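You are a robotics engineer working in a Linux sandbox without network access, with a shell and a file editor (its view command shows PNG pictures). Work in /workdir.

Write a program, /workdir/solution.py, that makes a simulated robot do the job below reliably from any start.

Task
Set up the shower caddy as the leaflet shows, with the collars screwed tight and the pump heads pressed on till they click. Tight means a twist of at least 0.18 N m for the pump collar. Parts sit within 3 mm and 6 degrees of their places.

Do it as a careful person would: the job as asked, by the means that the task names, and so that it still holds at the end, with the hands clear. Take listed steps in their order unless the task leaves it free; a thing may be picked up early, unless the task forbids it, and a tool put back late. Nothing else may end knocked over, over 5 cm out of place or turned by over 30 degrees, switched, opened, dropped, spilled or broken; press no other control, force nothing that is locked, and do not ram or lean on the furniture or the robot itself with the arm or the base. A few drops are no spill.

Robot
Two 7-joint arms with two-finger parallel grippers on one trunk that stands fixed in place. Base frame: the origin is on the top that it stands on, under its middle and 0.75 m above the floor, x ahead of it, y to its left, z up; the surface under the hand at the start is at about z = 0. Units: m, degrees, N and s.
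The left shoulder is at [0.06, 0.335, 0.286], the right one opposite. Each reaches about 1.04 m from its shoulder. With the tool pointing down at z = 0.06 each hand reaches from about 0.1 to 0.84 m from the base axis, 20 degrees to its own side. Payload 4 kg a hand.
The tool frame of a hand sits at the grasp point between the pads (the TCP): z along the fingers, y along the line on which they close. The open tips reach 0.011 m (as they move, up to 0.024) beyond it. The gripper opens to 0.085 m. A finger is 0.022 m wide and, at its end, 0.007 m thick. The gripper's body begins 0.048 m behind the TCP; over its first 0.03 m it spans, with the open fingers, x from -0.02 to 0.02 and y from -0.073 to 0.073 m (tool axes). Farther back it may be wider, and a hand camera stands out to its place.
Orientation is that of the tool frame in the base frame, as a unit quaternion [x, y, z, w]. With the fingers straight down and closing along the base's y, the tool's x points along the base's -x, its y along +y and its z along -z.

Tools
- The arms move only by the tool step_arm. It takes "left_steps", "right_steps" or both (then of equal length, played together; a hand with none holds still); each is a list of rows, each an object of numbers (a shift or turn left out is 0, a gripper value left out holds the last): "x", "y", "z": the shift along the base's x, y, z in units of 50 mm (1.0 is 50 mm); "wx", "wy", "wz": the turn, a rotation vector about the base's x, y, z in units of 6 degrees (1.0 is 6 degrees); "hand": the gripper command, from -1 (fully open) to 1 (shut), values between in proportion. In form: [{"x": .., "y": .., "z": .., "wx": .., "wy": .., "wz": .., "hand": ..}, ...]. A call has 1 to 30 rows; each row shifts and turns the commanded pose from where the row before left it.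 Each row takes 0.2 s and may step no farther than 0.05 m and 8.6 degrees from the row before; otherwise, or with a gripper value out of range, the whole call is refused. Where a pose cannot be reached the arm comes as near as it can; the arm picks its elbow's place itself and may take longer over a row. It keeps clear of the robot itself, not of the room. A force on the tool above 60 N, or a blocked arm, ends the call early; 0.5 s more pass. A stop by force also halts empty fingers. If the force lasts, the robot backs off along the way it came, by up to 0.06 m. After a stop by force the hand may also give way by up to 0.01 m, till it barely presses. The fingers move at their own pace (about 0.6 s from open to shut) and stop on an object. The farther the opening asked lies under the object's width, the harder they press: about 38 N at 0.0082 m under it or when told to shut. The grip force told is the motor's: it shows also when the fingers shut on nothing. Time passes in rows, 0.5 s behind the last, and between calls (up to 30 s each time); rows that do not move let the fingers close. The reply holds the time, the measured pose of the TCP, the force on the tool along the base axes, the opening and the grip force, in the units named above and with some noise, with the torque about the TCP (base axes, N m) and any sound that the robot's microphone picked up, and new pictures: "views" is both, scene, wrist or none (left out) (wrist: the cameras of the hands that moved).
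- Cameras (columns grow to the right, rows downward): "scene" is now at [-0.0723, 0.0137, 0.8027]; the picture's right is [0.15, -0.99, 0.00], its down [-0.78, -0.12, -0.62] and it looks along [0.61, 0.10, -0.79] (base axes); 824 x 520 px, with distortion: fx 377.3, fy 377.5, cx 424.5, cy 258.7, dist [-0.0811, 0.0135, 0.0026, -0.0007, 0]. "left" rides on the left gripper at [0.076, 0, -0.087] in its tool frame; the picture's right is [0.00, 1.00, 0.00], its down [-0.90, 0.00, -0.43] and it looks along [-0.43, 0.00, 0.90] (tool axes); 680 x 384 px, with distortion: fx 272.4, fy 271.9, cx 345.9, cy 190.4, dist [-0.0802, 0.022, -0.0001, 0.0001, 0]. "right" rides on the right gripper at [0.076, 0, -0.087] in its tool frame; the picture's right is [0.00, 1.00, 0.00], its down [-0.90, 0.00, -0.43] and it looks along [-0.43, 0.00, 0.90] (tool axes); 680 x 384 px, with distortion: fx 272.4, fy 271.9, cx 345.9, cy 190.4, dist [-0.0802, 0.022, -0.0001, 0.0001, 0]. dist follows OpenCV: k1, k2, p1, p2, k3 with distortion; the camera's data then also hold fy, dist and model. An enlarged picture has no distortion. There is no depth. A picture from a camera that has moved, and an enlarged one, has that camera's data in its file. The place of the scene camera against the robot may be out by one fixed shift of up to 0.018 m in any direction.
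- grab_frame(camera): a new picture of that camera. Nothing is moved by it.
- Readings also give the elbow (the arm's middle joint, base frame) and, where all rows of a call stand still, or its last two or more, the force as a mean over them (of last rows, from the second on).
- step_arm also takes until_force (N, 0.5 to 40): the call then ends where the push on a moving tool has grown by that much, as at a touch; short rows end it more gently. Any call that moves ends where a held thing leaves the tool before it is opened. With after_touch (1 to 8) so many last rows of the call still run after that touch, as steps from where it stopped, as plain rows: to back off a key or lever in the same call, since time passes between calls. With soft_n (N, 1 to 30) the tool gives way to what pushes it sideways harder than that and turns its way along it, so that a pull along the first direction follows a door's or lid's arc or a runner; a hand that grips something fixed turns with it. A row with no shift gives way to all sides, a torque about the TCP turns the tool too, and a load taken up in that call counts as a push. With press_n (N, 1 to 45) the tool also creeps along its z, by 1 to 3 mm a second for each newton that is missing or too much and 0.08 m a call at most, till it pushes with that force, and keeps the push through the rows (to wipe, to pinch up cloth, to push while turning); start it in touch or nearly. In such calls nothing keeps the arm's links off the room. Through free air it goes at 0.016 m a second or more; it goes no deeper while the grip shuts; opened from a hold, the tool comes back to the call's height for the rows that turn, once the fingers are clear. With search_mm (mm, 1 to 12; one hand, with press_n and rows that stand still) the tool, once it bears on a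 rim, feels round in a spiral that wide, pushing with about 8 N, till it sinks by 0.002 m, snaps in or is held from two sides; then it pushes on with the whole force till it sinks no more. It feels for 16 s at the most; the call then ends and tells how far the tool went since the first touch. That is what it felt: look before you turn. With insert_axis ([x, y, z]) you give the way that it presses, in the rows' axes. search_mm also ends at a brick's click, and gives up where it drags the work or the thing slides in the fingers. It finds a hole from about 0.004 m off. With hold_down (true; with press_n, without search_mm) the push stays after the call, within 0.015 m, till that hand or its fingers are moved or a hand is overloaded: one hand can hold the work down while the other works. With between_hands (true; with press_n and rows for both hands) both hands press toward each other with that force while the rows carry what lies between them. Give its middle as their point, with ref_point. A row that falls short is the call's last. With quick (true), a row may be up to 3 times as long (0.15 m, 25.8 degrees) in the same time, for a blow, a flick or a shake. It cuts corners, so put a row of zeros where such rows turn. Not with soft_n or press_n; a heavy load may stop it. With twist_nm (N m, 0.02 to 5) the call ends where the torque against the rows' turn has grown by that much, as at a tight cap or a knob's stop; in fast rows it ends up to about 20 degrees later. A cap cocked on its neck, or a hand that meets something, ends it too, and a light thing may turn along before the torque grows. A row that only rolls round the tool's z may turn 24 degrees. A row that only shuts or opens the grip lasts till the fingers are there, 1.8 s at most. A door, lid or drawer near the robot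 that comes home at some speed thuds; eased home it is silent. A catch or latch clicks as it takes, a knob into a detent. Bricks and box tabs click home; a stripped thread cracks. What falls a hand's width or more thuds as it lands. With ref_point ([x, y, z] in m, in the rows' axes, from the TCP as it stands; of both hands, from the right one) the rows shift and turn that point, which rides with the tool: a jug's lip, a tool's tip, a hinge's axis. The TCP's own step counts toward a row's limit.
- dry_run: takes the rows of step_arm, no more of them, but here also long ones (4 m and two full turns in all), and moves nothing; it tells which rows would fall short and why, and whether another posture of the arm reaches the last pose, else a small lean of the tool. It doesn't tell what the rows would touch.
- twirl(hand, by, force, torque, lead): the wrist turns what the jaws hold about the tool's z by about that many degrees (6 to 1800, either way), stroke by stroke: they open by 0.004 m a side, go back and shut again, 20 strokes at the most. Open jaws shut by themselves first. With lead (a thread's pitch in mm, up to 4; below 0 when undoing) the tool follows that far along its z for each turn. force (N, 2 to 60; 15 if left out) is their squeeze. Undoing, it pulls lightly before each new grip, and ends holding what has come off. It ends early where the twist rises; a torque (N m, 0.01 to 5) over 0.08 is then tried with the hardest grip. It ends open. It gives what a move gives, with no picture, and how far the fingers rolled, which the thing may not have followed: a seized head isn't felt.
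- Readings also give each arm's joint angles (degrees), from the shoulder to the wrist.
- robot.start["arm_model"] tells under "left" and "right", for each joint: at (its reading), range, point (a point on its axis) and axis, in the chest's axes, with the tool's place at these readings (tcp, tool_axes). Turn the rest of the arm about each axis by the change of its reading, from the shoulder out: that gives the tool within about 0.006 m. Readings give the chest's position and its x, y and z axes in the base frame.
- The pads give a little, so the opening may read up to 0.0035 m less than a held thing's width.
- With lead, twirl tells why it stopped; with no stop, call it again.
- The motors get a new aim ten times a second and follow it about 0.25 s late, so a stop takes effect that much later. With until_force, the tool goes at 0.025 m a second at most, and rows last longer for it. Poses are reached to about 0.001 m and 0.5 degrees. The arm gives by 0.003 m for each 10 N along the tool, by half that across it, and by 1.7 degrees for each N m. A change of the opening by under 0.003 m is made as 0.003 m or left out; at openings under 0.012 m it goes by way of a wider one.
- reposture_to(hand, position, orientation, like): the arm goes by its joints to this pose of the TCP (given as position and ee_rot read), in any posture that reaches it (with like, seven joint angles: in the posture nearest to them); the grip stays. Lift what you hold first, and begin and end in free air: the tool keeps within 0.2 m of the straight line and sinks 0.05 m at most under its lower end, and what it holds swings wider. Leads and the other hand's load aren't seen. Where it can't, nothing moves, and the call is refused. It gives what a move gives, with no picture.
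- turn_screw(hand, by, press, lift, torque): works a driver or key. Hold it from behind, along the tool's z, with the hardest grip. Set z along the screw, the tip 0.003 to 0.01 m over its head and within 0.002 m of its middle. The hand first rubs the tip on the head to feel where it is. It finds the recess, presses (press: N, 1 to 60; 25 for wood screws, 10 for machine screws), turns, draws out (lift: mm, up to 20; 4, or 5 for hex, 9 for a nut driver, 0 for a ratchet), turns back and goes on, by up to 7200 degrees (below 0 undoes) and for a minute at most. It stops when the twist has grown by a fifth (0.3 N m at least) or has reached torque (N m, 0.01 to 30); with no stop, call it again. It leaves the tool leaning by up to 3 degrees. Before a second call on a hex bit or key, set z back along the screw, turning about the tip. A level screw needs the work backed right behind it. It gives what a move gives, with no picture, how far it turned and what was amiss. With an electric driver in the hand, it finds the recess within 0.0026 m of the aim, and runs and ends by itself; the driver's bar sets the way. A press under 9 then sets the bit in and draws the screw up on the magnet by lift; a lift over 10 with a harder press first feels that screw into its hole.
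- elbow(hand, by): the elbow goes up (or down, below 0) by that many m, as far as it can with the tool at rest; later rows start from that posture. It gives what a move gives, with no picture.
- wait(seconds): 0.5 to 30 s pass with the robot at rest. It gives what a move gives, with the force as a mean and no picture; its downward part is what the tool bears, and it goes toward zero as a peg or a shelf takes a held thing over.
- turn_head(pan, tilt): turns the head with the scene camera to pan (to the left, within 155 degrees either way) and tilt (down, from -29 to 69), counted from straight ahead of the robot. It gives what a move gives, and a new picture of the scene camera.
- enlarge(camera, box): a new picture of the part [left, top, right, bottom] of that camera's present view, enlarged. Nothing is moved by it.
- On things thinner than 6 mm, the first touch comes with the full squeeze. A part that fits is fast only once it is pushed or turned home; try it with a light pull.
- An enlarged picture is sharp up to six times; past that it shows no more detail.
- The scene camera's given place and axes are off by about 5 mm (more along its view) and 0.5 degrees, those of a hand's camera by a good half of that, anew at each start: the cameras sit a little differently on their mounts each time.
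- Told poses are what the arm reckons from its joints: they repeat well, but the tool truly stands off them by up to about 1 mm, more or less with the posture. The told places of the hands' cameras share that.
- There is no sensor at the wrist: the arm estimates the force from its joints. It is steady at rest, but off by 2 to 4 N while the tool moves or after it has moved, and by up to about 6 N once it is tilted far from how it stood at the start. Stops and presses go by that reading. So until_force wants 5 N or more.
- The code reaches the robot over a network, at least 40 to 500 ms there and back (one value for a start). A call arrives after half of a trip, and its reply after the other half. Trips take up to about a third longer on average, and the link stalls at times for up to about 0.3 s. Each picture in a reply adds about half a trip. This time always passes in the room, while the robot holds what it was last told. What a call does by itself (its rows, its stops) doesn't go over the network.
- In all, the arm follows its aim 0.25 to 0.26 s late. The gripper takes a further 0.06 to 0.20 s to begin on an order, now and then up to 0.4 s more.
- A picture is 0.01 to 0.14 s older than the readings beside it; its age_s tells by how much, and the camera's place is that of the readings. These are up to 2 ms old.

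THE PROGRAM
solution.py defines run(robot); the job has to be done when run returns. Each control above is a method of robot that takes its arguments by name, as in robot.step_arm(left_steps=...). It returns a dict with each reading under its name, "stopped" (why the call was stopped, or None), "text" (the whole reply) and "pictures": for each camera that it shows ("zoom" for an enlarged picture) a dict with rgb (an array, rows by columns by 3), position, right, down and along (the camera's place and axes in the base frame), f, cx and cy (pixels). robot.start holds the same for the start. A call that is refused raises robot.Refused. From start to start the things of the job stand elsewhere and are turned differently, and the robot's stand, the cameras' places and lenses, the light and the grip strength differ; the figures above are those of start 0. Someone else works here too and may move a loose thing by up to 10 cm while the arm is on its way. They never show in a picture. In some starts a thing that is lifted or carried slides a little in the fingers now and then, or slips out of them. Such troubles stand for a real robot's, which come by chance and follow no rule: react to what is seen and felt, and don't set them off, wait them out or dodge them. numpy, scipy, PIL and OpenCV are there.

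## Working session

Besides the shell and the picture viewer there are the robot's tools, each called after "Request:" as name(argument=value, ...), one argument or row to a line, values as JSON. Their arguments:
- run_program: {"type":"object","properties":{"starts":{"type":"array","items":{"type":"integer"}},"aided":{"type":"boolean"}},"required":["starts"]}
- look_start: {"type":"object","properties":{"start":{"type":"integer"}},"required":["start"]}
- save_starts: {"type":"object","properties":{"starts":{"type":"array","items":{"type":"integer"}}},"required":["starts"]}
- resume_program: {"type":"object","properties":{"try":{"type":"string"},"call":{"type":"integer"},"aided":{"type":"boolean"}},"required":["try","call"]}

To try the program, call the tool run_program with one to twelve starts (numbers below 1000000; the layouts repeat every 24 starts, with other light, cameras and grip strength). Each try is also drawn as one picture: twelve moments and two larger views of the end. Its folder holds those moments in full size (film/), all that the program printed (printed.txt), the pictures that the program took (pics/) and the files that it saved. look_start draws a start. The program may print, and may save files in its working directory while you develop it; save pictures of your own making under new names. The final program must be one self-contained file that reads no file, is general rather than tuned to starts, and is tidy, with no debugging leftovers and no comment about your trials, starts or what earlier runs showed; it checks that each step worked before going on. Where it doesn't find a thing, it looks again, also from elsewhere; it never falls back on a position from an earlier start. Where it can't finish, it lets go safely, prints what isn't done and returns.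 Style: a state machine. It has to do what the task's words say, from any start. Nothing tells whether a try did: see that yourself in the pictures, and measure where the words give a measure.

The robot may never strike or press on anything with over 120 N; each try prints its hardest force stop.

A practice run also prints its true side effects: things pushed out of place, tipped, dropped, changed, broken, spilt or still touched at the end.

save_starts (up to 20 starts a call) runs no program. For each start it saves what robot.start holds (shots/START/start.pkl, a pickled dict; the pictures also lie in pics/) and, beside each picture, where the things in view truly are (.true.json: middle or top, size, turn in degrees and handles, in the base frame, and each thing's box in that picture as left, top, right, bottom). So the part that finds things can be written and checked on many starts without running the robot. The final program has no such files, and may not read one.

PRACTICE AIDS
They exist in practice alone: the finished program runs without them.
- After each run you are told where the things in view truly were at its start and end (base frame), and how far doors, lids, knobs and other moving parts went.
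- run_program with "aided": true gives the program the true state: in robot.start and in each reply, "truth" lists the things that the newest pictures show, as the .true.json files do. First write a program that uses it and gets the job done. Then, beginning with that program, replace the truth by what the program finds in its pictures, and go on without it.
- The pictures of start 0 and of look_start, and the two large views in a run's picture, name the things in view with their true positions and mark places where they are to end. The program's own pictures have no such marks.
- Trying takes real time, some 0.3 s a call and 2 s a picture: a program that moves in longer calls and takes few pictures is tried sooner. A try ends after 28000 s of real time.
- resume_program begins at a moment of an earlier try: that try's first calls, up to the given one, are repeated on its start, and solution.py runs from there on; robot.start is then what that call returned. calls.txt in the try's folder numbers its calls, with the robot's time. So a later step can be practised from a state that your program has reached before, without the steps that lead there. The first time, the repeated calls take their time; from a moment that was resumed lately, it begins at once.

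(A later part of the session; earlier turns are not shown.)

```bash
cd /workdir && cat src/f_planning.py
```

```text
# ------------------------------------------------------------------ planning

LEANS = (0, 7, 13, 17, 21, 25, 33, 42, 51, 60, 70, 80, 90, 100, 110, 120, 130, 140, 152, 166, 180)
TIGHTEST = 0.6  # the least share of the room that each part of the hand should have
SHUT = 0.003  # the opening at which the fingertips serve as one


def yawed(count):
    return frame(rotation=turn(Z, np.arange(count) * 360 / count))


def backed(tools, by):
    return shifted(tools, -np.asarray(by)[..., None] * tools[..., :3, 2])


def raised(tools, by):
    return shifted(tools, np.asarray(by)[..., None] * Z)


@dataclass
class Grip:
    """One way to hold a part."""
    tool: np.ndarray  # in the part's frame
    width: float
    cost: float
    depth: float = 0.0  # how far the fingers reach past the part's nearest point


def grips(point, width, yaws, reach, spots, cost=0.0, axes=np.eye(3)):
    """Grips about a point (mm), leaning up to reach degrees; spots: (across, from the tip, cost) on the pad."""
    leans = sorted({wrapped(sign * lean) for lean in LEANS for sign in (-1, 1) if lean <= reach})
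    return [Grip(frame(np.array(point) * MM, axes @ turn(Z, yaw) @ DOWN @ turn(Y, lean))
                 @ at(across, 0, inset - tip_reach(width * MM) / MM), width * MM, cost + extra + min(abs(lean), 90) / 60)
            for yaw, lean, (across, inset, extra) in itertools.product(yaws, leans, spots)]


@dataclass
class Kind:
    """How one kind of part is handled."""
    name: str
    shape: Shape
    symmetries: np.ndarray
    grips: list  # those with which it may be put in its place
    pickups: list  # further ones, to take it as it lies and hand it over
    lift: float = 0.035  # straight up, to get it out of any holder

    def __post_init__(self):
        self.grips, self.pickups = self.fitting(self.grips), self.fitting(self.pickups)

    def fitting(self, candidates):
        """The grips in which only the pads touch the part."""
        body, kept = self.shape.hollow or self.shape.solids, []
        for grip in candidates:
            points, needs = hand_points(round(grip.width + MM, 3))
            near = points[:, 2] > -0.11
            if (body.distances(apply(grip.tool, points[near])).min(0) > 0.6 * needs[near] - 0.7 * MM).all():
                cloud = apply(inverse(grip.tool), self.shape.cloud)
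                grip.depth = tip_reach(grip.width) - cloud[np.abs(cloud[:, 0]) < 0.016, 2].min()
                kept.append(grip)
        return kept


def corners(inset, cost, across=5.5):
    return [(-across, inset, cost), (across, inset, cost)]


def make_kinds():
    """The kinds of parts by name; bottles and plates have one for each colour."""
    low = [(0, 7, 0), (0, 4.5, 0.4), (0, 2.5, 0.9)] + corners(4, 0.7)
    thin = [(0, 4, 0), (0, 2.5, 0.6)] + corners(3, 0.5) + corners(1, 1.2)
    deep = [(0, 14, 0), (0, 4, 0.8), (0, -8, 2)]
    on_end = turn(X, 90)  # makes the fingers close along the part's z

    def along(make, places):
        return [grip for place in places for grip in make(place)]

    kinds = [
        Kind("tube", tube_shape(), yawed(24),
             grips((0, 0, 12), 14, [0], 140, [(0, 8, 0), (0, 5, 0.3)] + corners(5, 0.6)),
             grips((0, 0, -19), 16.3, [0], 140, [(0, 5, 0)] + corners(3, 0.4)), lift=0.115),
        Kind("collar", collar_shape(), yawed(24),
             grips((0, 0, 9.5), 33.6, [0], 180, low + corners(1, 1.5)),
             grips((0, 0, 9.2), 18.5, [0, 180], 0, [(0, 10, 0), (0, 0, 0.3), (0, -6, 0.6)], 1.5, on_end)),
        Kind("head", head_shape(), yawed(1),
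             grips((0, 0, 17), 23.5, [0, 180], 100, [(0, 12, 0), (0, 7, 0.4), (0, 4, 1)])
             + grips((0, 0, 17), 23.5, [-25, 25, 155, 205], 42, [(0, 12, 0)], 0.5),
             grips((0, 0, 5), 19, [0, 180], 180, [(0, 4, 0)] + corners(3, 0.3))
             + grips((0, 0, 9.7), 19.4, [0, 180], 180, [(0, 6, 0), (0, 1, 0.4)], 0.5, on_end)
             + along(lambda roll: grips((19, 0, 15.8), 6, [0, 180], 51, corners(3, 0) + corners(1.5, 0.4), 1,
                                        turn(X, roll)), range(0, 360, 15))),
        Kind("dish", dish_shape(), yawed(2),
             along(lambda y: grips((0, y, 17), 58, [90], 60, low, abs(y) / 25), (-25, -12, 0, 12, 25))
             + grips((0, 40.5, 16), 4, [0, 180], 51, low, 2.5),
             along(lambda y: grips((0, y, 6), 58, [90], 180, low[:2], 0.5), (-28, 0, 28))
             + grips((27, 0, 16), 4, [90, -90], 51, low[:2], 2)),
        Kind("grid", grid_shape(), yawed(2),
             along(lambda y: grips((0, y, 12.5), 57.7, [90], 60, thin, abs(y) / 25), (-25, -12, 0, 12, 25)),
             along(lambda y: grips((0, y, 10.5), 57.7, [90], 180, thin, 0.5), (-30, 0, 30))),
        Kind("soap", soap_shape(), np.concatenate([yawed(2), yawed(2) @ at(z=22) @ frame(rotation=DOWN)]),
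             grips((0, 0, 11), 44, [90], 100, low) + grips((0, 0, 11), 70, [0], 100, low, 0.8),
             along(lambda y: grips((0, y, 11), 44, [90], 180, low[:1]), (-22, 22))
             + along(lambda y: grips((0, y, 11), 22, [0], 180, low[:1], 0.5, on_end), (-20, 0, 20))),
        Kind("brush", brush_shape(), yawed(2),
             grips((0, 0, 74), 32, [0], 140, [(0, 10, 0), (0, 5, 0.4), (0, 0, 1)])
             + grips((0, 0, 45), 32, [0], 140, [(0, 4, 1)]) + grips((0, 0, 83), 11, [90], 100, [(0, 5, 0)], 1.5),
             grips((0, 0, 18), 32, [0], 180, [(0, 4, 0)]) + grips((0, 0, 30), 21, [90], 180, [(0, 4, 0)], 2)),
    ]
    for colour in ORDER:
        kinds.append(Kind(
            colour + " bottle", bottle_shape(colour), yawed(4),
            along(lambda z: grips((0, 0, z), 50, [0], 140, deep, abs(z - 76) / 45), (84, 76, 62, 45, 20))
            + grips((0, 0, 105), 25.2, [0, 22, 45, 68], 100, [(0, 7, 0)] + corners(6, 0), 2), []))
        kinds.append(Kind(
            colour + " plate", plate_shape(colour), yawed(2),
            along(lambda z: grips((0, 0, z), 50, [90], 140, [(0, 7, 0), (0, 3.5, 0.6), (0, 1, 2)] + corners(6, 0.4)
                                  + corners(4, 1, 7.5), abs(z - 25) / 7), (18, 25, 31)),
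            grips((0, 0, 30), 3.7, [0], 60, [(0, 3, 0)], 0.5) + grips((0, 0, 8), 50, [90], 180, [(0, 4, 0), (0, 1, 1)])
            + grips((0, 0, 17), 34, [0, 180], 25, [(0, 1, 1)] + corners(0, 1.2), 0, on_end)))
    return {kind.name: kind for kind in kinds}


class Space:
    """Clearance checks of one arm against fixed solids and the table."""

    def __init__(self, arm, solids):
        self.arm, self.kinematics, self.solids = arm, arm.kinematics, solids

    def __add__(self, solids):
        return Space(self.arm, self.solids + solids)

    def gaps(self, tools, points):
        """Distances from anything of points that ride with the tool, poses by points."""
        flat = apply(tools, points).reshape(-1, 3)
        gaps = flat[:, 2].copy()
        extents = np.einsum("nij,nj->ni", np.abs(self.solids.poses[:, :3, :3]), self.solids.halves) + 0.03
        lows, highs = self.solids.poses[:, :3, 3] - extents, self.solids.poses[:, :3, 3] + extents
        near = ((lows < flat.max(0)) & (highs > flat.min(0))).all(1)
        for group in (near & (highs[:, 2] < 0.09), near & (highs[:, 2] >= 0.09)):
            if group.any():
                close = ((flat > lows[group].min(0)) & (flat < highs[group].max(0))).all(1)
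                gaps[close] = np.minimum(gaps[close], self.solids.only(group).distances(flat[close]).min(0))
        return gaps.reshape(len(tools), -1)

    def arm_gaps(self, tools, elbows=None):
        points = self.kinematics.link_points(tools, self.kinematics.elbows(tools) if elbows is None else elbows)
        flat = points.reshape(-1, 3)
        gaps = np.minimum(self.solids.distances(flat).min(0, initial=1), flat[:, 2])
        return gaps.reshape(len(tools), -1).min(1) - 0.055

    def room(self, tools, opening):
        """The least room over the poses, as a share of what is needed; the first is tried alone, to fail fast."""
        points, needs = hand_points(round(opening, 3))
        room = (self.gaps(tools[:1], points) / needs).min()
        if room > TIGHTEST:
            room = min(room, (self.gaps(tools, points) / needs).min(), self.arm_gaps(tools[[0, -1]]).min() / 0.015)
        return room


def posture_cost(kinematics, tools):
    """Zero for easy poses, rising toward the joints' limits; inf beyond them."""
    joints, margin = kinematics.solve(tools)
    cost = np.exp(-np.maximum(margin, 0) / 8) + np.abs(joints[..., 6]) / 400 + 0.4 * np.exp(-(joints[..., 5] / 15) ** 2)
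    return np.where(margin > 0, cost + np.maximum(angle_between(tools[..., :3, 2], -Z) - 20, 0) / 50, np.inf)


def crowding(room):
    return 2.5 * np.exp(1.8 * (TIGHTEST - room)) if room > TIGHTEST else np.inf


@dataclass(order=True)
class Station:
    """Where an arm takes or leaves a part."""
    cost: float
    arm: Arm = field(compare=False)
    grip: Grip = field(compare=False)
    tool: np.ndarray = field(compare=False)
    opening: float = field(compare=False)  # to come or go with
    back: float = field(compare=False)  # the straight way along the fingers without the part
    rise: float = field(compare=False)  # the straight way up or down with it

    @property
    def clear(self):
        return backed(self.tool, self.back)

    @property
    def above(self):
        return raised(self.tool, self.rise)


@dataclass(order=True)
class Plan:
    """One arm's move of a part; after a hand-over, then is the other arm's."""
    cost: float
    part: Thing = field(compare=False)
    grasp: np.ndarray = field(compare=False)  # the tool in the part's frame
    take: Station = field(compare=False)
    leave: Station = field(compare=False)
    then: "Plan" = field(compare=False, default=None)

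    @property
    def arm(self):
        return self.take.arm

    @property
    def goal(self):
        return self.leave.tool @ inverse(self.grasp)


class Stations:
    """All the tool poses for some grips on a part at some poses, checked for room when they are asked for."""

    def __init__(self, space, choices, poses, rise, margin):
        self.space, self.choices, self.rise = space, choices, rise
        self.tools = poses @ np.array([grip.tool for grip in choices])[:, None]
        self.backs = np.array([grip.depth + margin for grip in choices])
        self.bounds = sum(posture_cost(space.kinematics, tools) for tools in
                          (self.tools, backed(self.tools, self.backs[:, None]), raised(self.tools, rise))) / 3
        self.bounds += np.array([[grip.cost / 2] for grip in choices])
        self.best = functools.lru_cache(maxsize=None)(self.cheapest)

    def checked(self, index, variant):
        """The station for one grip and pose with the best opening, or None if there is no room."""
        space, grip, tool, back = self.space, self.choices[index], self.tools[index, variant], self.backs[index]
        shut = space.room(raised(tool, np.linspace(0, self.rise, 4)), grip.width)
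        best, least = None, np.inf
        for extra, cost in ((0.016, 0), (0.009, 0.4), (0.005, 1.3)) if shut > TIGHTEST else ():
            opening = round(min(grip.width + extra, OPEN), 3)
            room = min(shut, space.room(backed(tool, back * np.linspace(0, 1, 5) ** 1.5), opening))
            if cost + crowding(room) < least:
                best, least = opening, cost + crowding(room)
            if room > 0.9 * min(shut, 2):
                break
        if best is None:
            return None
        eye = (backed(tool, back / 2) @ space.arm.mount)[:3, 3]
        hidden = space.solids.hide(eye, dome(apply(tool, tip_reach(grip.width) * Z) + 0.005 * Z, 0.018)).mean()
        return Station(self.bounds[index, variant] + least + 1.5 * hidden, space.arm, grip, tool, best, back, self.rise)

    def cheapest(self, index):
        best = None
        for variant in np.argsort(self.bounds[index]):
            if self.bounds[index, variant] >= (best.cost - 0.25 if best else np.inf):
                break
            best = min(filter(None, (best, self.checked(index, variant))), default=None)
        return best

    def each_grip(self):
        return sorted(filter(None, map(self.best, range(len(self.choices)))))

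    def each_pose(self):
        return sorted(filter(None, (self.checked(*where) for where in np.argwhere(np.isfinite(self.bounds)))))


def transfers(part, takes, leaves, whim=0.0, extra=0.0):
    """Plans for one arm to move a part between two sets of stations, cheapest first; whim varies the order."""
    count = len(leaves.choices)
    extras = extra + whim * RANDOM.exponential(size=count)
    bounds = extras + takes.bounds[:count].min(1) + leaves.bounds.min(1)
    ready = []
    for index in np.argsort(bounds)[:np.isfinite(bounds).sum()]:
        while ready and ready[0].cost < bounds[index] + 0.4:
            yield heapq.heappop(ready)
        take = takes.best(index)
        leave = take and leaves.best(index)
        if leave:
            cost = extras[index] + take.cost + leave.cost
            heapq.heappush(ready, Plan(cost, part, inverse(part.pose) @ take.tool, take, leave))
    yield from sorted(ready)


def in_air(station, tool):
    """A station like the given one, for a hand-over."""
    opening = round(min(station.grip.width + 0.012, OPEN), 3)
    return Station(0, station.arm, station.grip, tool, opening, station.grip.depth + 0.025, 0)


def mutual_room(first, second):
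    """The room that each of two hands on one part has, coming or going past the other, less 2 mm for errors."""
    rooms = []
    for one, other in ((first, second), (second, first)):
        solids = hand_shape(round(other.grip.width, 3)).solids.moved(other.tool)
        for opening, by in ((one.grip.width, 0), (one.opening, 0), (one.opening, 0.015), (one.opening, one.back)):
            points, needs = hand_points(round(opening, 3))
            rooms.append(((solids.distances(apply(backed(one.tool, by), points)).min(0) - 2 * MM) / needs).min())
            if rooms[-1] < TIGHTEST:
                return 0
    return min(rooms)


def hand_overs(part, kind, takes, leaves, spaces, whim=0.0):
    """Plans in which one arm takes the part and the other puts it in its place."""
    symmetries = kind.symmetries[::max(len(kind.symmetries) // 8, 1)]
    grasps = np.reshape([symmetries @ leave.grip.tool for leave in leaves], (-1, 4, 4))
    leaves = [leave for leave in leaves for _ in symmetries]
    probes = np.array([apply(grasp, hand_probes(leave.grip.width)) for grasp, leave in zip(grasps, leaves)])
    pairs = []
    for take in takes if leaves else ():
        grasp = inverse(part.pose) @ take.tool
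        solids = hand_shape(round(take.grip.width, 3)).solids.moved(grasp)
        gaps = solids.distances(probes.reshape(-1, 3)).min(0).reshape(len(probes), -1).min(1)
        pairs += [(take.cost + leaves[i].cost + 3 * np.exp(-gaps[i] / 0.008) + whim * RANDOM.exponential(),
                   take, in_air(take, grasp), in_air(leaves[i], grasps[i]), leaves[i])
                  for i in np.argsort(-gaps)[:min((gaps > 0.005).sum(), 12)] if leaves[i].arm is not take.arm]
    for cost, take, give, receive, leave in sorted(pairs, key=lambda pair: pair[0])[:600]:
        if mutual_room(give, receive) > TIGHTEST:
            place = meeting_place(give, receive, spaces)
            if place is not None:
                then = Plan(cost, part, receive.tool, in_air(leave, place @ receive.tool), leave)
                yield Plan(cost, part, give.tool, take, in_air(take, place @ give.tool), then)


def meeting_place(give, receive, spaces):
    """A pose of the part in the air at which both arms hold it with ease, or None."""
    places = frame(RANDOM.uniform((0.3, -0.2, 0.18), (0.65, 0.2, 0.34), (2000, 3)),
                   Rotation.random(2000, RANDOM).as_matrix())
    cost = 2 * places[:, 2, 3] + sum(posture_cost(hand.arm.kinematics, places @ tool) / 2
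                                     for hand in (give, receive) for tool in (hand.tool, hand.clear))
    for place in places[np.argsort(cost)[:min(np.isfinite(cost).sum(), 25)]]:
        if all(spaces[one.arm].room(place @ np.array([one.tool, one.clear]), one.opening) > 2
               and Space(one.arm, other.arm.solids_at(place @ other.tool)).arm_gaps((place @ one.tool)[None]) > 0.04
               for one, other in ((give, receive), (receive, give))):
            return place
    return None


def dense(start, end, extra_turns=0):
    """Close poses along a straight move."""
    length, angle = sweep(start, end, extra_turns, np.ones(1))[1]
    return sweep(start, end, extra_turns, np.linspace(0, 1, int(length / 0.014 + angle / 6) + 2))[0]


@dataclass
class Route:
    poses: np.ndarray  # one for each row
    joints: np.ndarray  # at its end


def plan_route(space, start, joints, goal, opening, load=np.zeros((0, 3)), tries=40):
    """A clear way between two poses, as low and direct as can be found; else None."""
    points, needs = hand_points(round(opening, 3), coarse=True)
    points, needs = np.vstack([points, load]), np.r_[needs, np.full(len(load), 2 * MM)]
    ends = np.array([start, goal])
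    spare = np.minimum(np.minimum((space.gaps(ends, points) - needs).min(1), space.arm_gaps(ends)), 0.015)

    def leg(first, joints, last):
        change = difference(first, last)
        if norm(change) < 1e-4:
            return Route(np.zeros((0, 4, 4)), joints)
        plumb = norm(np.delete(change, 2)) < 1e-4
        for extra_turns in (0, -np.sign(joints[6]) * space.kinematics.side):
            tools = dense(first, last, extra_turns)
            away = np.array([norm(apply(tools, points[::40]) - apply(end, points[::40])).mean(1) for end in ends])
            wanted = np.minimum((spare[:, None] - 2 * MM + 0.15 * away).min(0), 0 if plumb and not extra_turns else 0.015)
            if len(tools) > 80 or any(((space.gaps(tools[i:i + 8], points) - needs).min(1) < wanted[i:i + 8]).any()
                                      for i in range(0, len(tools), 8)):
                return None
            tracked = space.kinematics.track(joints, tools)
            if tracked:
                clear = (space.arm_gaps(tools, tracked[1]) > wanted).all()
                return Route(paced(first, last, extra_turns), tracked[0]) if clear else None
        return None

    def up_to(pose, height):
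        return raised(pose, max(height - pose[2, 3], 0))

    def detours():
        yield []
        for height in np.arange(min(start[2, 3], goal[2, 3]) + 0.02, 0.46, 0.03):
            yield [up_to(start, height), up_to(goal, height)]
        for _ in range(tries):
            vias = [up_to(backed(end, RANDOM.uniform(0, 0.1) * RANDOM.integers(2)), RANDOM.uniform(0.05, 0.4))
                    for end in ends]
            middle = (start[:3, 3] + goal[:3, 3]) / 2 + RANDOM.normal(size=3) * 0.1
            level = frame(middle, turn(Z, RANDOM.uniform(0, 360)) @ DOWN)
            yield vias[:1] + [up_to(level, RANDOM.uniform(0.15, 0.4))] * int(RANDOM.integers(2)) + vias[1:]

    for vias in detours():
        stops, legs = [start, *vias, goal], [Route(np.zeros((0, 4, 4)), joints)]
        for first, last in zip(stops, stops[1:]):
            legs.append(leg(first, legs[-1].joints, last))
            if legs[-1] is None:
                break
        else:
            return Route(np.concatenate([route.poses for route in legs]), legs[-1].joints)
    return None


def rehearse(plan, spaces, giver=Solids()):
    """Whether the arms get through the whole plan from where they are."""
    arm, take, leave, shape = plan.arm, plan.take, plan.leave, plan.part.shape
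    space, joints = spaces[arm], arm.joints
    if not arm.load:
        crowded = space + giver + shape.solids.moved(take.tool @ inverse(plan.grasp))
        way = plan_route(crowded, arm.tool, joints, take.clear, take.opening)
        lifted = way and arm.kinematics.track(
            way.joints, np.concatenate([dense(take.clear, take.tool), dense(take.tool, take.above)]))
        if not lifted:
            return False
        joints = lifted[0]
    way = plan_route(space, take.above, joints, leave.above, take.grip.width, apply(inverse(plan.grasp), shape.cloud))
    done = way and arm.kinematics.track(
        way.joints, np.concatenate([dense(leave.above, leave.tool), dense(leave.tool, leave.clear)]))
    return bool(done) and (not plan.then or rehearse(plan.then, spaces, arm.solids_at(leave.tool)))


def drags(part, kind, spaces, table):
    """Ways to slide a part that can't be taken to where it can, under the fingertips: arm, first and last pose."""
    cloud, middle = apply(part.pose, part.shape.cloud), part.middle
    close = cloud[norm((cloud - middle)[:, :2]) < 0.016]
    tip = np.r_[middle[:2], close[:, 2].max()]
    angles = np.array(list(itertools.product(range(0, 360, 20), (-50, -35, -20, 0, 20, 35, 50))), float)
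    tools = backed(frame(tip, turn(Z, angles[:, 0]) @ DOWN @ turn(Y, angles[:, 1])), tip_reach(SHUT))
    tools = raised(tools, 0.011 * np.abs(np.sin(np.radians(angles[:, 1]))))
    shifts = np.concatenate([length * yawed(16)[:, :3, 0] for length in (0.025, 0.045, 0.08)])
    order = norm((middle + shifts)[:, :2] - (0.45, 0)) + 0.8 * norm(shifts) + RANDOM.uniform(0, 0.01, len(shifts))
    for shift, space in itertools.product(shifts[np.argsort(order)], spaces.values()):
        gaps = space.gaps(frame(np.linspace(0, 1, 6)[:, None] * shift), cloud[cloud[:, 2] > cloud[:, 2].min() + 5 * MM])
        if gaps.min() < min(gaps[0].min() - MM, 3 * MM) or table.inset(middle + shift) < part.shape.radius:
            continue
        takes = Stations(space, kind.grips + kind.pickups, shifted(part.pose, shift) @ kind.symmetries, kind.lift, 0.018)
        if not any(takes.best(index) for index in np.argsort(takes.bounds.min(1))[:60]):
            continue
        cost = sum(posture_cost(space.kinematics, raised(ends, by))
                   for ends in (tools, shifted(tools, shift)) for by in (0, 0.025))
        for tool in tools[np.argsort(cost)[:min(np.isfinite(cost).sum(), 12)]]:
            if space.room(np.array([tool, shifted(tool, shift / 2), shifted(tool, shift)]), SHUT) > 1:
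                yield space.arm, tool, shifted(tool, shift)


def viewpoints(arm, space, hiders, middle, probes, distance, slants, taken=(), variety=0.0):
    """Tool poses for a look at some points, best first, with their costs. taken: camera poses of earlier looks."""
    angles = np.array(list(itertools.product(range(0, 360, 20), slants, range(0, 360, 60))), float)
    rotations = turn(Z, angles[:, 0]) @ turn(Y, 180 - angles[:, 1]) @ turn(Z, angles[:, 2])
    cameras = frame(middle - distance * rotations[..., 2], rotations @ turn(X, -8))
    tools = cameras @ inverse(arm.mount)
    cost = posture_cost(arm.kinematics, tools) + norm(tools[:, :3, 3] - arm.tool[:3, 3])
    cost += np.abs(arm.kinematics.solve(tools)[0][:, 6] - arm.joints[6]) / 200
    for pose in taken:
        cost += 4 * np.exp(-(angle_between(middle - cameras[:, :3, 3], middle - pose[:3, 3]) / 25) ** 2)
        cost += variety * np.exp(-(angle_between(cameras[:, :3, 0], pose[:3, 0]) / 70) ** 2)
    cost += np.repeat([8 * hiders.hide(eye, probes).mean() for eye in cameras[::6, :3, 3]], 6)
    points, needs = hand_points(arm.opening, coarse=True)
    for i in np.argsort(cost)[:np.isfinite(cost).sum()]:
        if min((space.gaps(tools[i, None], points) - needs).min(), space.arm_gaps(tools[i, None])[0]) > 0.012:
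            yield cost[i], arm, tools[i]
```

```bash
cd /workdir && cat src/g_world.py src/h_job.py
```

```text
# -------------------------------------------------- what is known of the table

CEILING = Solids(frame((0.5, 0, 0.135)), (0.9, 0.9, 0.135), [False])  # over all things, till the tall ones are known
SURE = 0.42  # the edge support from which a finding is believed


def levelled(pose, height):
    return frame(np.r_[pose[:2, 3], height], turn(Z, heading(pose[:3, 0])))


class World:
    """The things on the table, and the ways and looks that keep them known."""

    def __init__(self, rig, parts):
        self.rig, self.parts = rig, parts
        self.caddy = Thing("caddy", caddy_shape(), UPRIGHT)
        self.rack = Thing("rack", rack_shape(), UPRIGHT)
        self.tray = Thing("tray", tray_shape(stocked=True), UPRIGHT)
        self.leaflet = Thing("leaflet", leaflet_shape(), np.array([np.eye(3), turn(Y, -101.7)]))
        self.tub = Thing("tub", tub_shape(), UPRIGHT)
        self.fixtures = [self.caddy, self.rack, self.tray, self.leaflet, self.tub]
        self.placed = []  # the parts that ride with the caddy
        self.views = []  # pictures taken since anything was last moved
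        self.unknown, self.table = CEILING, None

    def others(self, *things):
        return [thing for thing in self.fixtures + self.parts if thing.pose is not None and thing not in things]

    def space(self, arm, *without):
        other = self.rig.other(arm)
        parked = other.solids_at(other.home, other.kinematics.elbows(other.home))
        return Space(arm, solids_of(self.others(*without)) + self.unknown + POST + parked)

    def move_caddy(self, pose):
        for part in self.placed:
            part.pose = pose @ inverse(self.caddy.pose) @ part.pose
        self.caddy.pose = pose

    def park(self, arm):
        if arm.error(arm.home) > 0.02:
            if not self.travel(arm, arm.home, tries=200):
                raise Setback(f"the {arm.name} arm has no clear way back")
            if np.abs(arm.joints - arm.kinematics.solve(arm.home)[0]).max() > 25:
                arm.reposture(arm.home)

    def travel(self, arm, goal, opening=None, tries=40):
        """Go to a pose round all known things, with the other arm out of the way. False if there is no way."""
        if goal is not arm.home:
            self.park(self.rig.other(arm))
        arm.raise_elbow()
        load = apply(arm.hold, arm.load.shape.cloud) if arm.load else np.zeros((0, 3))
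        route = plan_route(self.space(arm, arm.load), arm.tool, arm.joints, goal, opening or arm.opening, load, tries)
        if route:
            arm.follow(route.poses, opening)
        return bool(route)

    def look(self, middle, radius, distance, slants, arms=None, probes=None, variety=0.0, ignore=()):
        """Add a picture of a place from a new side."""
        probes = dome(middle, 0.4 * radius) if probes is None else probes
        taken = [view.pose for view in self.views if norm(view.eye - middle) < 1.3 * distance
                 and view.contains(view.project(probes)[0]).mean() > 0.7]
        hiders = solids_of(self.others(*ignore)) + POST
        options = (viewpoints(arm, self.space(arm, arm.load), hiders, middle, probes, distance, slants, taken, variety)
                   for arm in arms or [arm for arm in self.rig.arms if arm.load] or self.rig.arms)
        for _, arm, tool in itertools.islice(heapq.merge(*options, key=lambda option: option[0]), 8):
            if self.travel(arm, tool, None if arm.load else OPEN, tries=10):
                self.views.append(self.rig.shoot(arm, dome(middle, radius)))
                return

    def place_fixture(self, thing, views, count):
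        finding = find(thing, views, self.others(thing), self.table, count)
        if finding is None:
            raise Setback(f"the {thing.name} is not to be seen")
        thing.pose = finding.pose

    def calibrate(self, views, **options):
        flat = self.fixtures[:3]
        for thing, pose in zip(flat, calibrate([(t.shape, t.pose) for t in flat], views, Solids(), **options)):
            thing.pose = pose

    def survey_fixtures(self):
        """Find the caddy, the boards and what else stands about, and correct the cameras' mounts by them."""
        rig, flat = self.rig, self.fixtures[:3]
        for thing in self.fixtures:
            thing.pose = None
        self.views, overview = [], rig.overview()
        rig.scene.balance([overview])
        self.table = Table(overview)
        for thing in flat:
            self.place_fixture(thing, [overview], 5)
        rough = [thing.middle * (1, 1, 0) + 0.03 * Z for thing in flat]
        first_guess = self.caddy.pose
        for arm, board in zip(rig.arms, sorted(rough[1:], key=lambda place: -place[1])):
            for place, slants in ((rough[0], (3, 12, 22)), (board, (3, 12, 22)), (board, (25, 33)), (board, (25, 33))):
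                self.look(place, 0.17, 0.48, slants, [arm], ignore=flat)
            arm.camera.balance([view for view in self.views if view.camera is arm.camera])
        for thing in flat:
            thing.pose = None
        for thing in flat:
            self.place_fixture(thing, self.views, 4)
        self.calibrate(self.views)
        rig.scene.mount[:3, 3] += overview.told[:3, :3].T @ (self.caddy.pose - first_guess)[:3, 3]
        self.calibrate(self.views + [overview], reaches=(16, 12, 8, 5, 3))
        self.table = Table(overview)
        for thing in (self.leaflet, self.tub):
            self.place_fixture(thing, self.views + [overview], 8)
        self.unknown = Solids(frame((0.5, 0, 0.08)), (0.9, 0.9, 0.08), [False])
        for arm in rig.arms[::-1]:
            for _ in range(3):
                self.look(self.caddy.middle, 0.17, 0.32, (10, 22, 33), [arm], variety=3, ignore=flat)
        self.calibrate(self.views)
        self.tray.shape = tray_shape()

    def survey_parts(self):
        """Note where the parts are: those with holders by their holders, the others by their looks."""
        holders = {"tube": [self.rack.pose @ at(0, y, 116) for y in (-75, 0, 75)],
                   "head": [self.rack.pose @ at(125, y, 22) for y in (-75, 0, 75)]}
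        slots = [self.tray.pose @ at(0, y, 4, 90) for y in (-75, 0, 75)]
        for part in self.parts:
            if part.name in holders:
                part.pose, part.sure = holders[part.name].pop(), True
            elif part.name.endswith("plate"):
                around = Surroundings(part.shape, self.others())
                findings = [Search(part, self.views, around, apply(slot, part.shape.middle), 0.005).judge(slot)
                            for slot in slots]
                part.pose, part.sure = max(findings, key=lambda finding: finding.colour).pose, True
        for part in sorted(self.parts, key=lambda part: (part.name == "collar", -part.shape.radius)):
            if part.pose is None:
                self.note(part, find(part, self.views, self.others(), self.table, 6 if part.name == "collar" else 3))
        self.unknown = Solids()

    def note(self, part, finding):
        plausible = finding is not None and finding.support > 0.2 and finding.colour > 0
        part.pose = finding.pose if plausible else None
        part.sure = plausible and finding.support > SURE

    def examine(self, part):
        """Look at a supposed part closely from two sides, and find its pose anew."""
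        middle, radius = part.middle, part.shape.radius
        for slants in ((3, 12, 22, 33), (22, 33, 45)):
            self.look(middle, 1.3 * radius + 0.015, 0.22 + radius, slants, ignore=[part])
        search = Search(part, self.views, Surroundings(part.shape, self.others(part)), middle, max(0.25 * radius, 0.008))
        self.note(part, max((search.polished(search.best(known).pose) for known in ([part.pose], [], [])),
                            key=lambda finding: finding.merit))

    def unseen(self, hints):
        """Points of the table that no picture shows, with how likely a lost part is to lie at each."""
        grid = np.array(list(itertools.product(spaced(0.05, 1.0, 0.02), spaced(-0.8, 0.8, 0.02), [0.02])))
        solids = solids_of(self.others()) + POST
        grid = grid[(self.table.inset(grid) > 0) & (solids.distances(grid).min(0) > 0.005)]
        worth = np.max([np.exp(-norm((grid - hint)[:, :2]) / 0.12) for hint in hints], 0)
        for view in self.views:
            pixels, depths = view.project(grid)
            shown = view.contains(pixels, 10) & (view.focal[0] / depths > 600)
            shown[shown] = ~(solids + view.robot).hide(view.eye, grid[shown])
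            worth[shown] *= 0.1
        return grid, worth

    def seek(self, part, hints, looks=10):
        """Look for a part that is missing or doubtful, first near the hints, then wherever nothing has been seen."""
        tried = []
        for _ in range(looks):
            if part.pose is not None and all(norm(part.middle - place) > 0.02 for place in tried):
                tried.append(part.middle)
                self.examine(part)
                if part.sure:
                    return
            part.pose = None
            grid, worth = self.unseen(hints)
            near = norm(grid[:, None] - grid[np.argsort(-worth)[:150]]) < 0.11
            best = near[:, (worth @ near).argmax()]
            probes = grid[RANDOM.choice(np.flatnonzero(best), 40, p=worth[best] / worth[best].sum())]
            self.look(probes.mean(0), 0.14, 0.38, (3, 15, 28, 42), probes=probes)
            self.note(part, find(part, self.views, self.others(), self.table, 6))
        part.pose = None
        raise Setback(f"the {part.name} is not to be found")

    def sight(self, thing, view, doubt, reaches=(4, 2.5, 1.5, 1.2), axes=None):
        """Fit a thing to one picture, starting from where it should be."""
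        around = Surroundings(thing.shape, self.others(thing))
        pose = refine(thing.shape, thing.pose, [view], around.solids, doubt, reaches, axes)
        finding = Search(thing, [view], around, apply(pose, thing.shape.middle), 0.002).judge(pose)
        finding.support, _ = edge_support(thing.shape, pose, [view], around.solids)
        return finding


# -------------------------------------------------------------------- the job

POCKET_FLOOR = 8.0


@dataclass(eq=False)
class Step:
    """One line of the leaflet, for one part."""
    kind: Kind
    seat: np.ndarray  # in the caddy's frame
    entry: float  # from this far above its seat the part goes straight down
    guide: "Step" = None  # the earlier step whose part it goes into or onto
    part: Thing = None  # once one sits there
    done: bool = False
    tries: int = 0


def leaflet_steps():
    kinds = make_kinds()
    bottles = [Step(kinds[colour + " bottle"], at(x, ROW_Y, POCKET_FLOOR), 0.030) for colour, x in zip(ORDER, BOTTLE_X)]
    tubes = [Step(kinds["tube"], bottle.seat @ at(z=111.4), 0.108, bottle) for bottle in bottles]
    collars = [Step(kinds["collar"], tube.seat @ at(z=-8), 0.052, tube) for tube in tubes]
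    heads = [Step(kinds["head"], tube.seat @ at(z=27, yaw=-90), 0.018, tube) for tube in tubes]
    plates = [Step(kinds[colour + " plate"], at(x, SLOT_Y, 18), 0.019) for colour, x in zip(ORDER, BOTTLE_X)]
    dish = Step(kinds["dish"], at(DISH_X, 0, 22), 0.016)
    grid = Step(kinds["grid"], dish.seat @ at(z=15), 0.015, dish)
    soap = Step(kinds["soap"], grid.seat @ at(z=15), 0.012, grid)
    brush = Step(kinds["brush"], at(BRUSH_X, ROW_Y, POCKET_FLOOR), 0.030)
    return bottles + tubes + collars + heads + plates + [dish, grid, soap, brush]


class Job:
    def __init__(self, robot):
        self.rig, self.steps = Rig(robot), leaflet_steps()
        self.world = World(self.rig, [Thing(step.kind.name, step.kind.shape) for step in self.steps])
        self.step = self.plan = None

    def seat(self):
        step, base = self.step, self.world.caddy.pose
        if step.guide:
            base = step.guide.part.pose @ inverse(step.guide.seat)
        return base @ step.seat

    def survey(self):
        for arm in self.rig.arms:
            arm.straight(raised(arm.tool, 0.40 - arm.tool[2, 3]))
        for arm in self.rig.arms:
            arm.reposture(arm.home)
        self.world.survey_fixtures()
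        self.world.survey_parts()
        return self.choose

    def choose(self):
        self.step = next((step for step in self.steps if not step.done), None)
        if self.step is None:
            return self.finish
        world, kind = self.world, self.step.kind
        loose = [part for part in world.parts if part.name == kind.name and part not in world.placed]
        if not any(part.sure for part in loose):
            part = min(loose, key=lambda part: part.pose is None)
            world.seek(part, [world.rack.middle, world.tray.middle] if part.last is None else [part.last])
        options = []
        for part, arm in itertools.product((part for part in loose if part.sure), self.rig.arms):
            space = world.space(arm, part)
            takes = Stations(space, kind.grips, part.pose @ kind.symmetries, kind.lift)
            leaves = Stations(space, kind.grips, self.seat() @ kind.symmetries, self.step.entry)
            options.append(transfers(arm, part, takes, leaves, 0.3 * self.step.tries, 0.3 * (arm.error(arm.home) < 0.02)))
        for plan in itertools.islice(heapq.merge(*options), 12):
            if rehearse(world.space(plan.arm, plan.part), plan, kind, self.step.entry):
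                self.plan, plan.part.pose = plan, plan.take.part
                self.turned = inverse(self.seat()) @ plan.leave.part
                return self.approach
        raise Setback(f"there is no way to move the {kind.name}")

    def approach(self):
        plan, part = self.plan, self.plan.part
        if not self.world.travel(plan.arm, backed(plan.take.tool), plan.take.opening, tries=200):
            raise Setback(f"there is no way to the {part.name}")
        view = self.rig.shoot(plan.arm, dome(part.middle, 1.2 * part.shape.radius + 0.01))
        self.world.views = [view]
        finding = self.world.sight(part, view, (2, 2, 0.3, 0.5, 0.5, 3), axes=np.eye(3))
        if finding.support < 0.3 or finding.colour < 0.1:
            part.lose()
            raise Setback(f"the {part.name} is not where it was")
        part.pose = finding.pose
        return self.grasp

    def grasp(self):
        arm, part, grip = self.plan.arm, self.plan.part, self.plan.grip
        tool = part.pose @ grip.tool
        arm.settle_at(backed(tool), 1.0 * MM)
        if arm.feel(tool[:3, 3] - arm.tool[:3, 3], 0.01, force=8):
            part.lose()
            raise Setback(f"the fingers met something on the way to the {part.name}")
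        arm.grip(0)
        if not -4.5 * MM < arm.width - grip.width < 2.5 * MM:
            part.lose()
            raise Setback(f"the fingers missed the {part.name}")
        arm.load, arm.hold = part, inverse(grip.tool)
        self.world.views = []
        arm.straight(raised(arm.tool, self.step.kind.lift), 0.015)
        return self.carry

    def carry(self):
        arm = self.plan.arm
        if not self.world.travel(arm, raised(self.seat() @ self.turned @ inverse(arm.hold), self.step.entry), tries=200):
            raise Setback(f"there is no way to carry the {arm.load.name}")
        return self.align

    def align(self):
        arm, step, world = self.plan.arm, self.step, self.world
        part = arm.load
        for _ in range(3):
            seat = self.seat() @ self.turned
            view = self.rig.shoot(arm, np.vstack([apply(part.pose, part.shape.hull),
                                                  dome(apply(seat, part.shape.middle), part.shape.radius + 0.025)]))
            held = world.sight(part, view, (3, 0.5, 3, 0.7, 5, 0.7), (6, 4, 2.5, 1.5, 1.2), arm.tool[:3, :3])
            part.pose, arm.hold = held.pose, inverse(arm.tool) @ held.pose
            if step.guide:
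                guide = step.guide.part
                base = world.sight(guide, view, (1.5, 1.5, 0.5, 0.1, 0.1, 0.5))
                guide.pose = levelled(base.pose, guide.pose[2, 3])
            else:
                base = world.sight(world.caddy, view, (1.5, 1.5, 0.5, 0.1, 0.1, 0.5))
                world.move_caddy(levelled(base.pose, 0))
            hover = raised(self.seat() @ self.turned @ inverse(arm.hold), step.entry)
            error = arm.error(hover)
            arm.settle_at(hover)
            if error < 4 * MM:
                break
        return self.lower

    def lower(self):
        arm, step = self.plan.arm, self.step
        met = arm.feel(-(step.entry + 0.014) * Z, 0.05)
        return self.release

    def release(self):
        arm, step, world = self.plan.arm, self.step, self.world
        part, arm.load = arm.load, None
        arm.grip(self.plan.leave.opening)
        arm.straight(backed(arm.tool), 0.02)
        part.pose = levelled(self.seat(), part.pose[2, 3])
        view = self.rig.shoot(arm, dome(part.middle, 1.2 * part.shape.radius + 0.02))
        finding = world.sight(part, view, (1, 1, 3, 1, 1, 1))
        part.pose = self.seat()
        step.part, step.done = part, True
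        world.placed.append(part)
        return self.choose

    def finish(self):
        for arm in self.rig.arms:
            self.world.park(arm)


def run(robot):
    job = Job(robot)
    state = job.survey
    while state:
        state = state()
```

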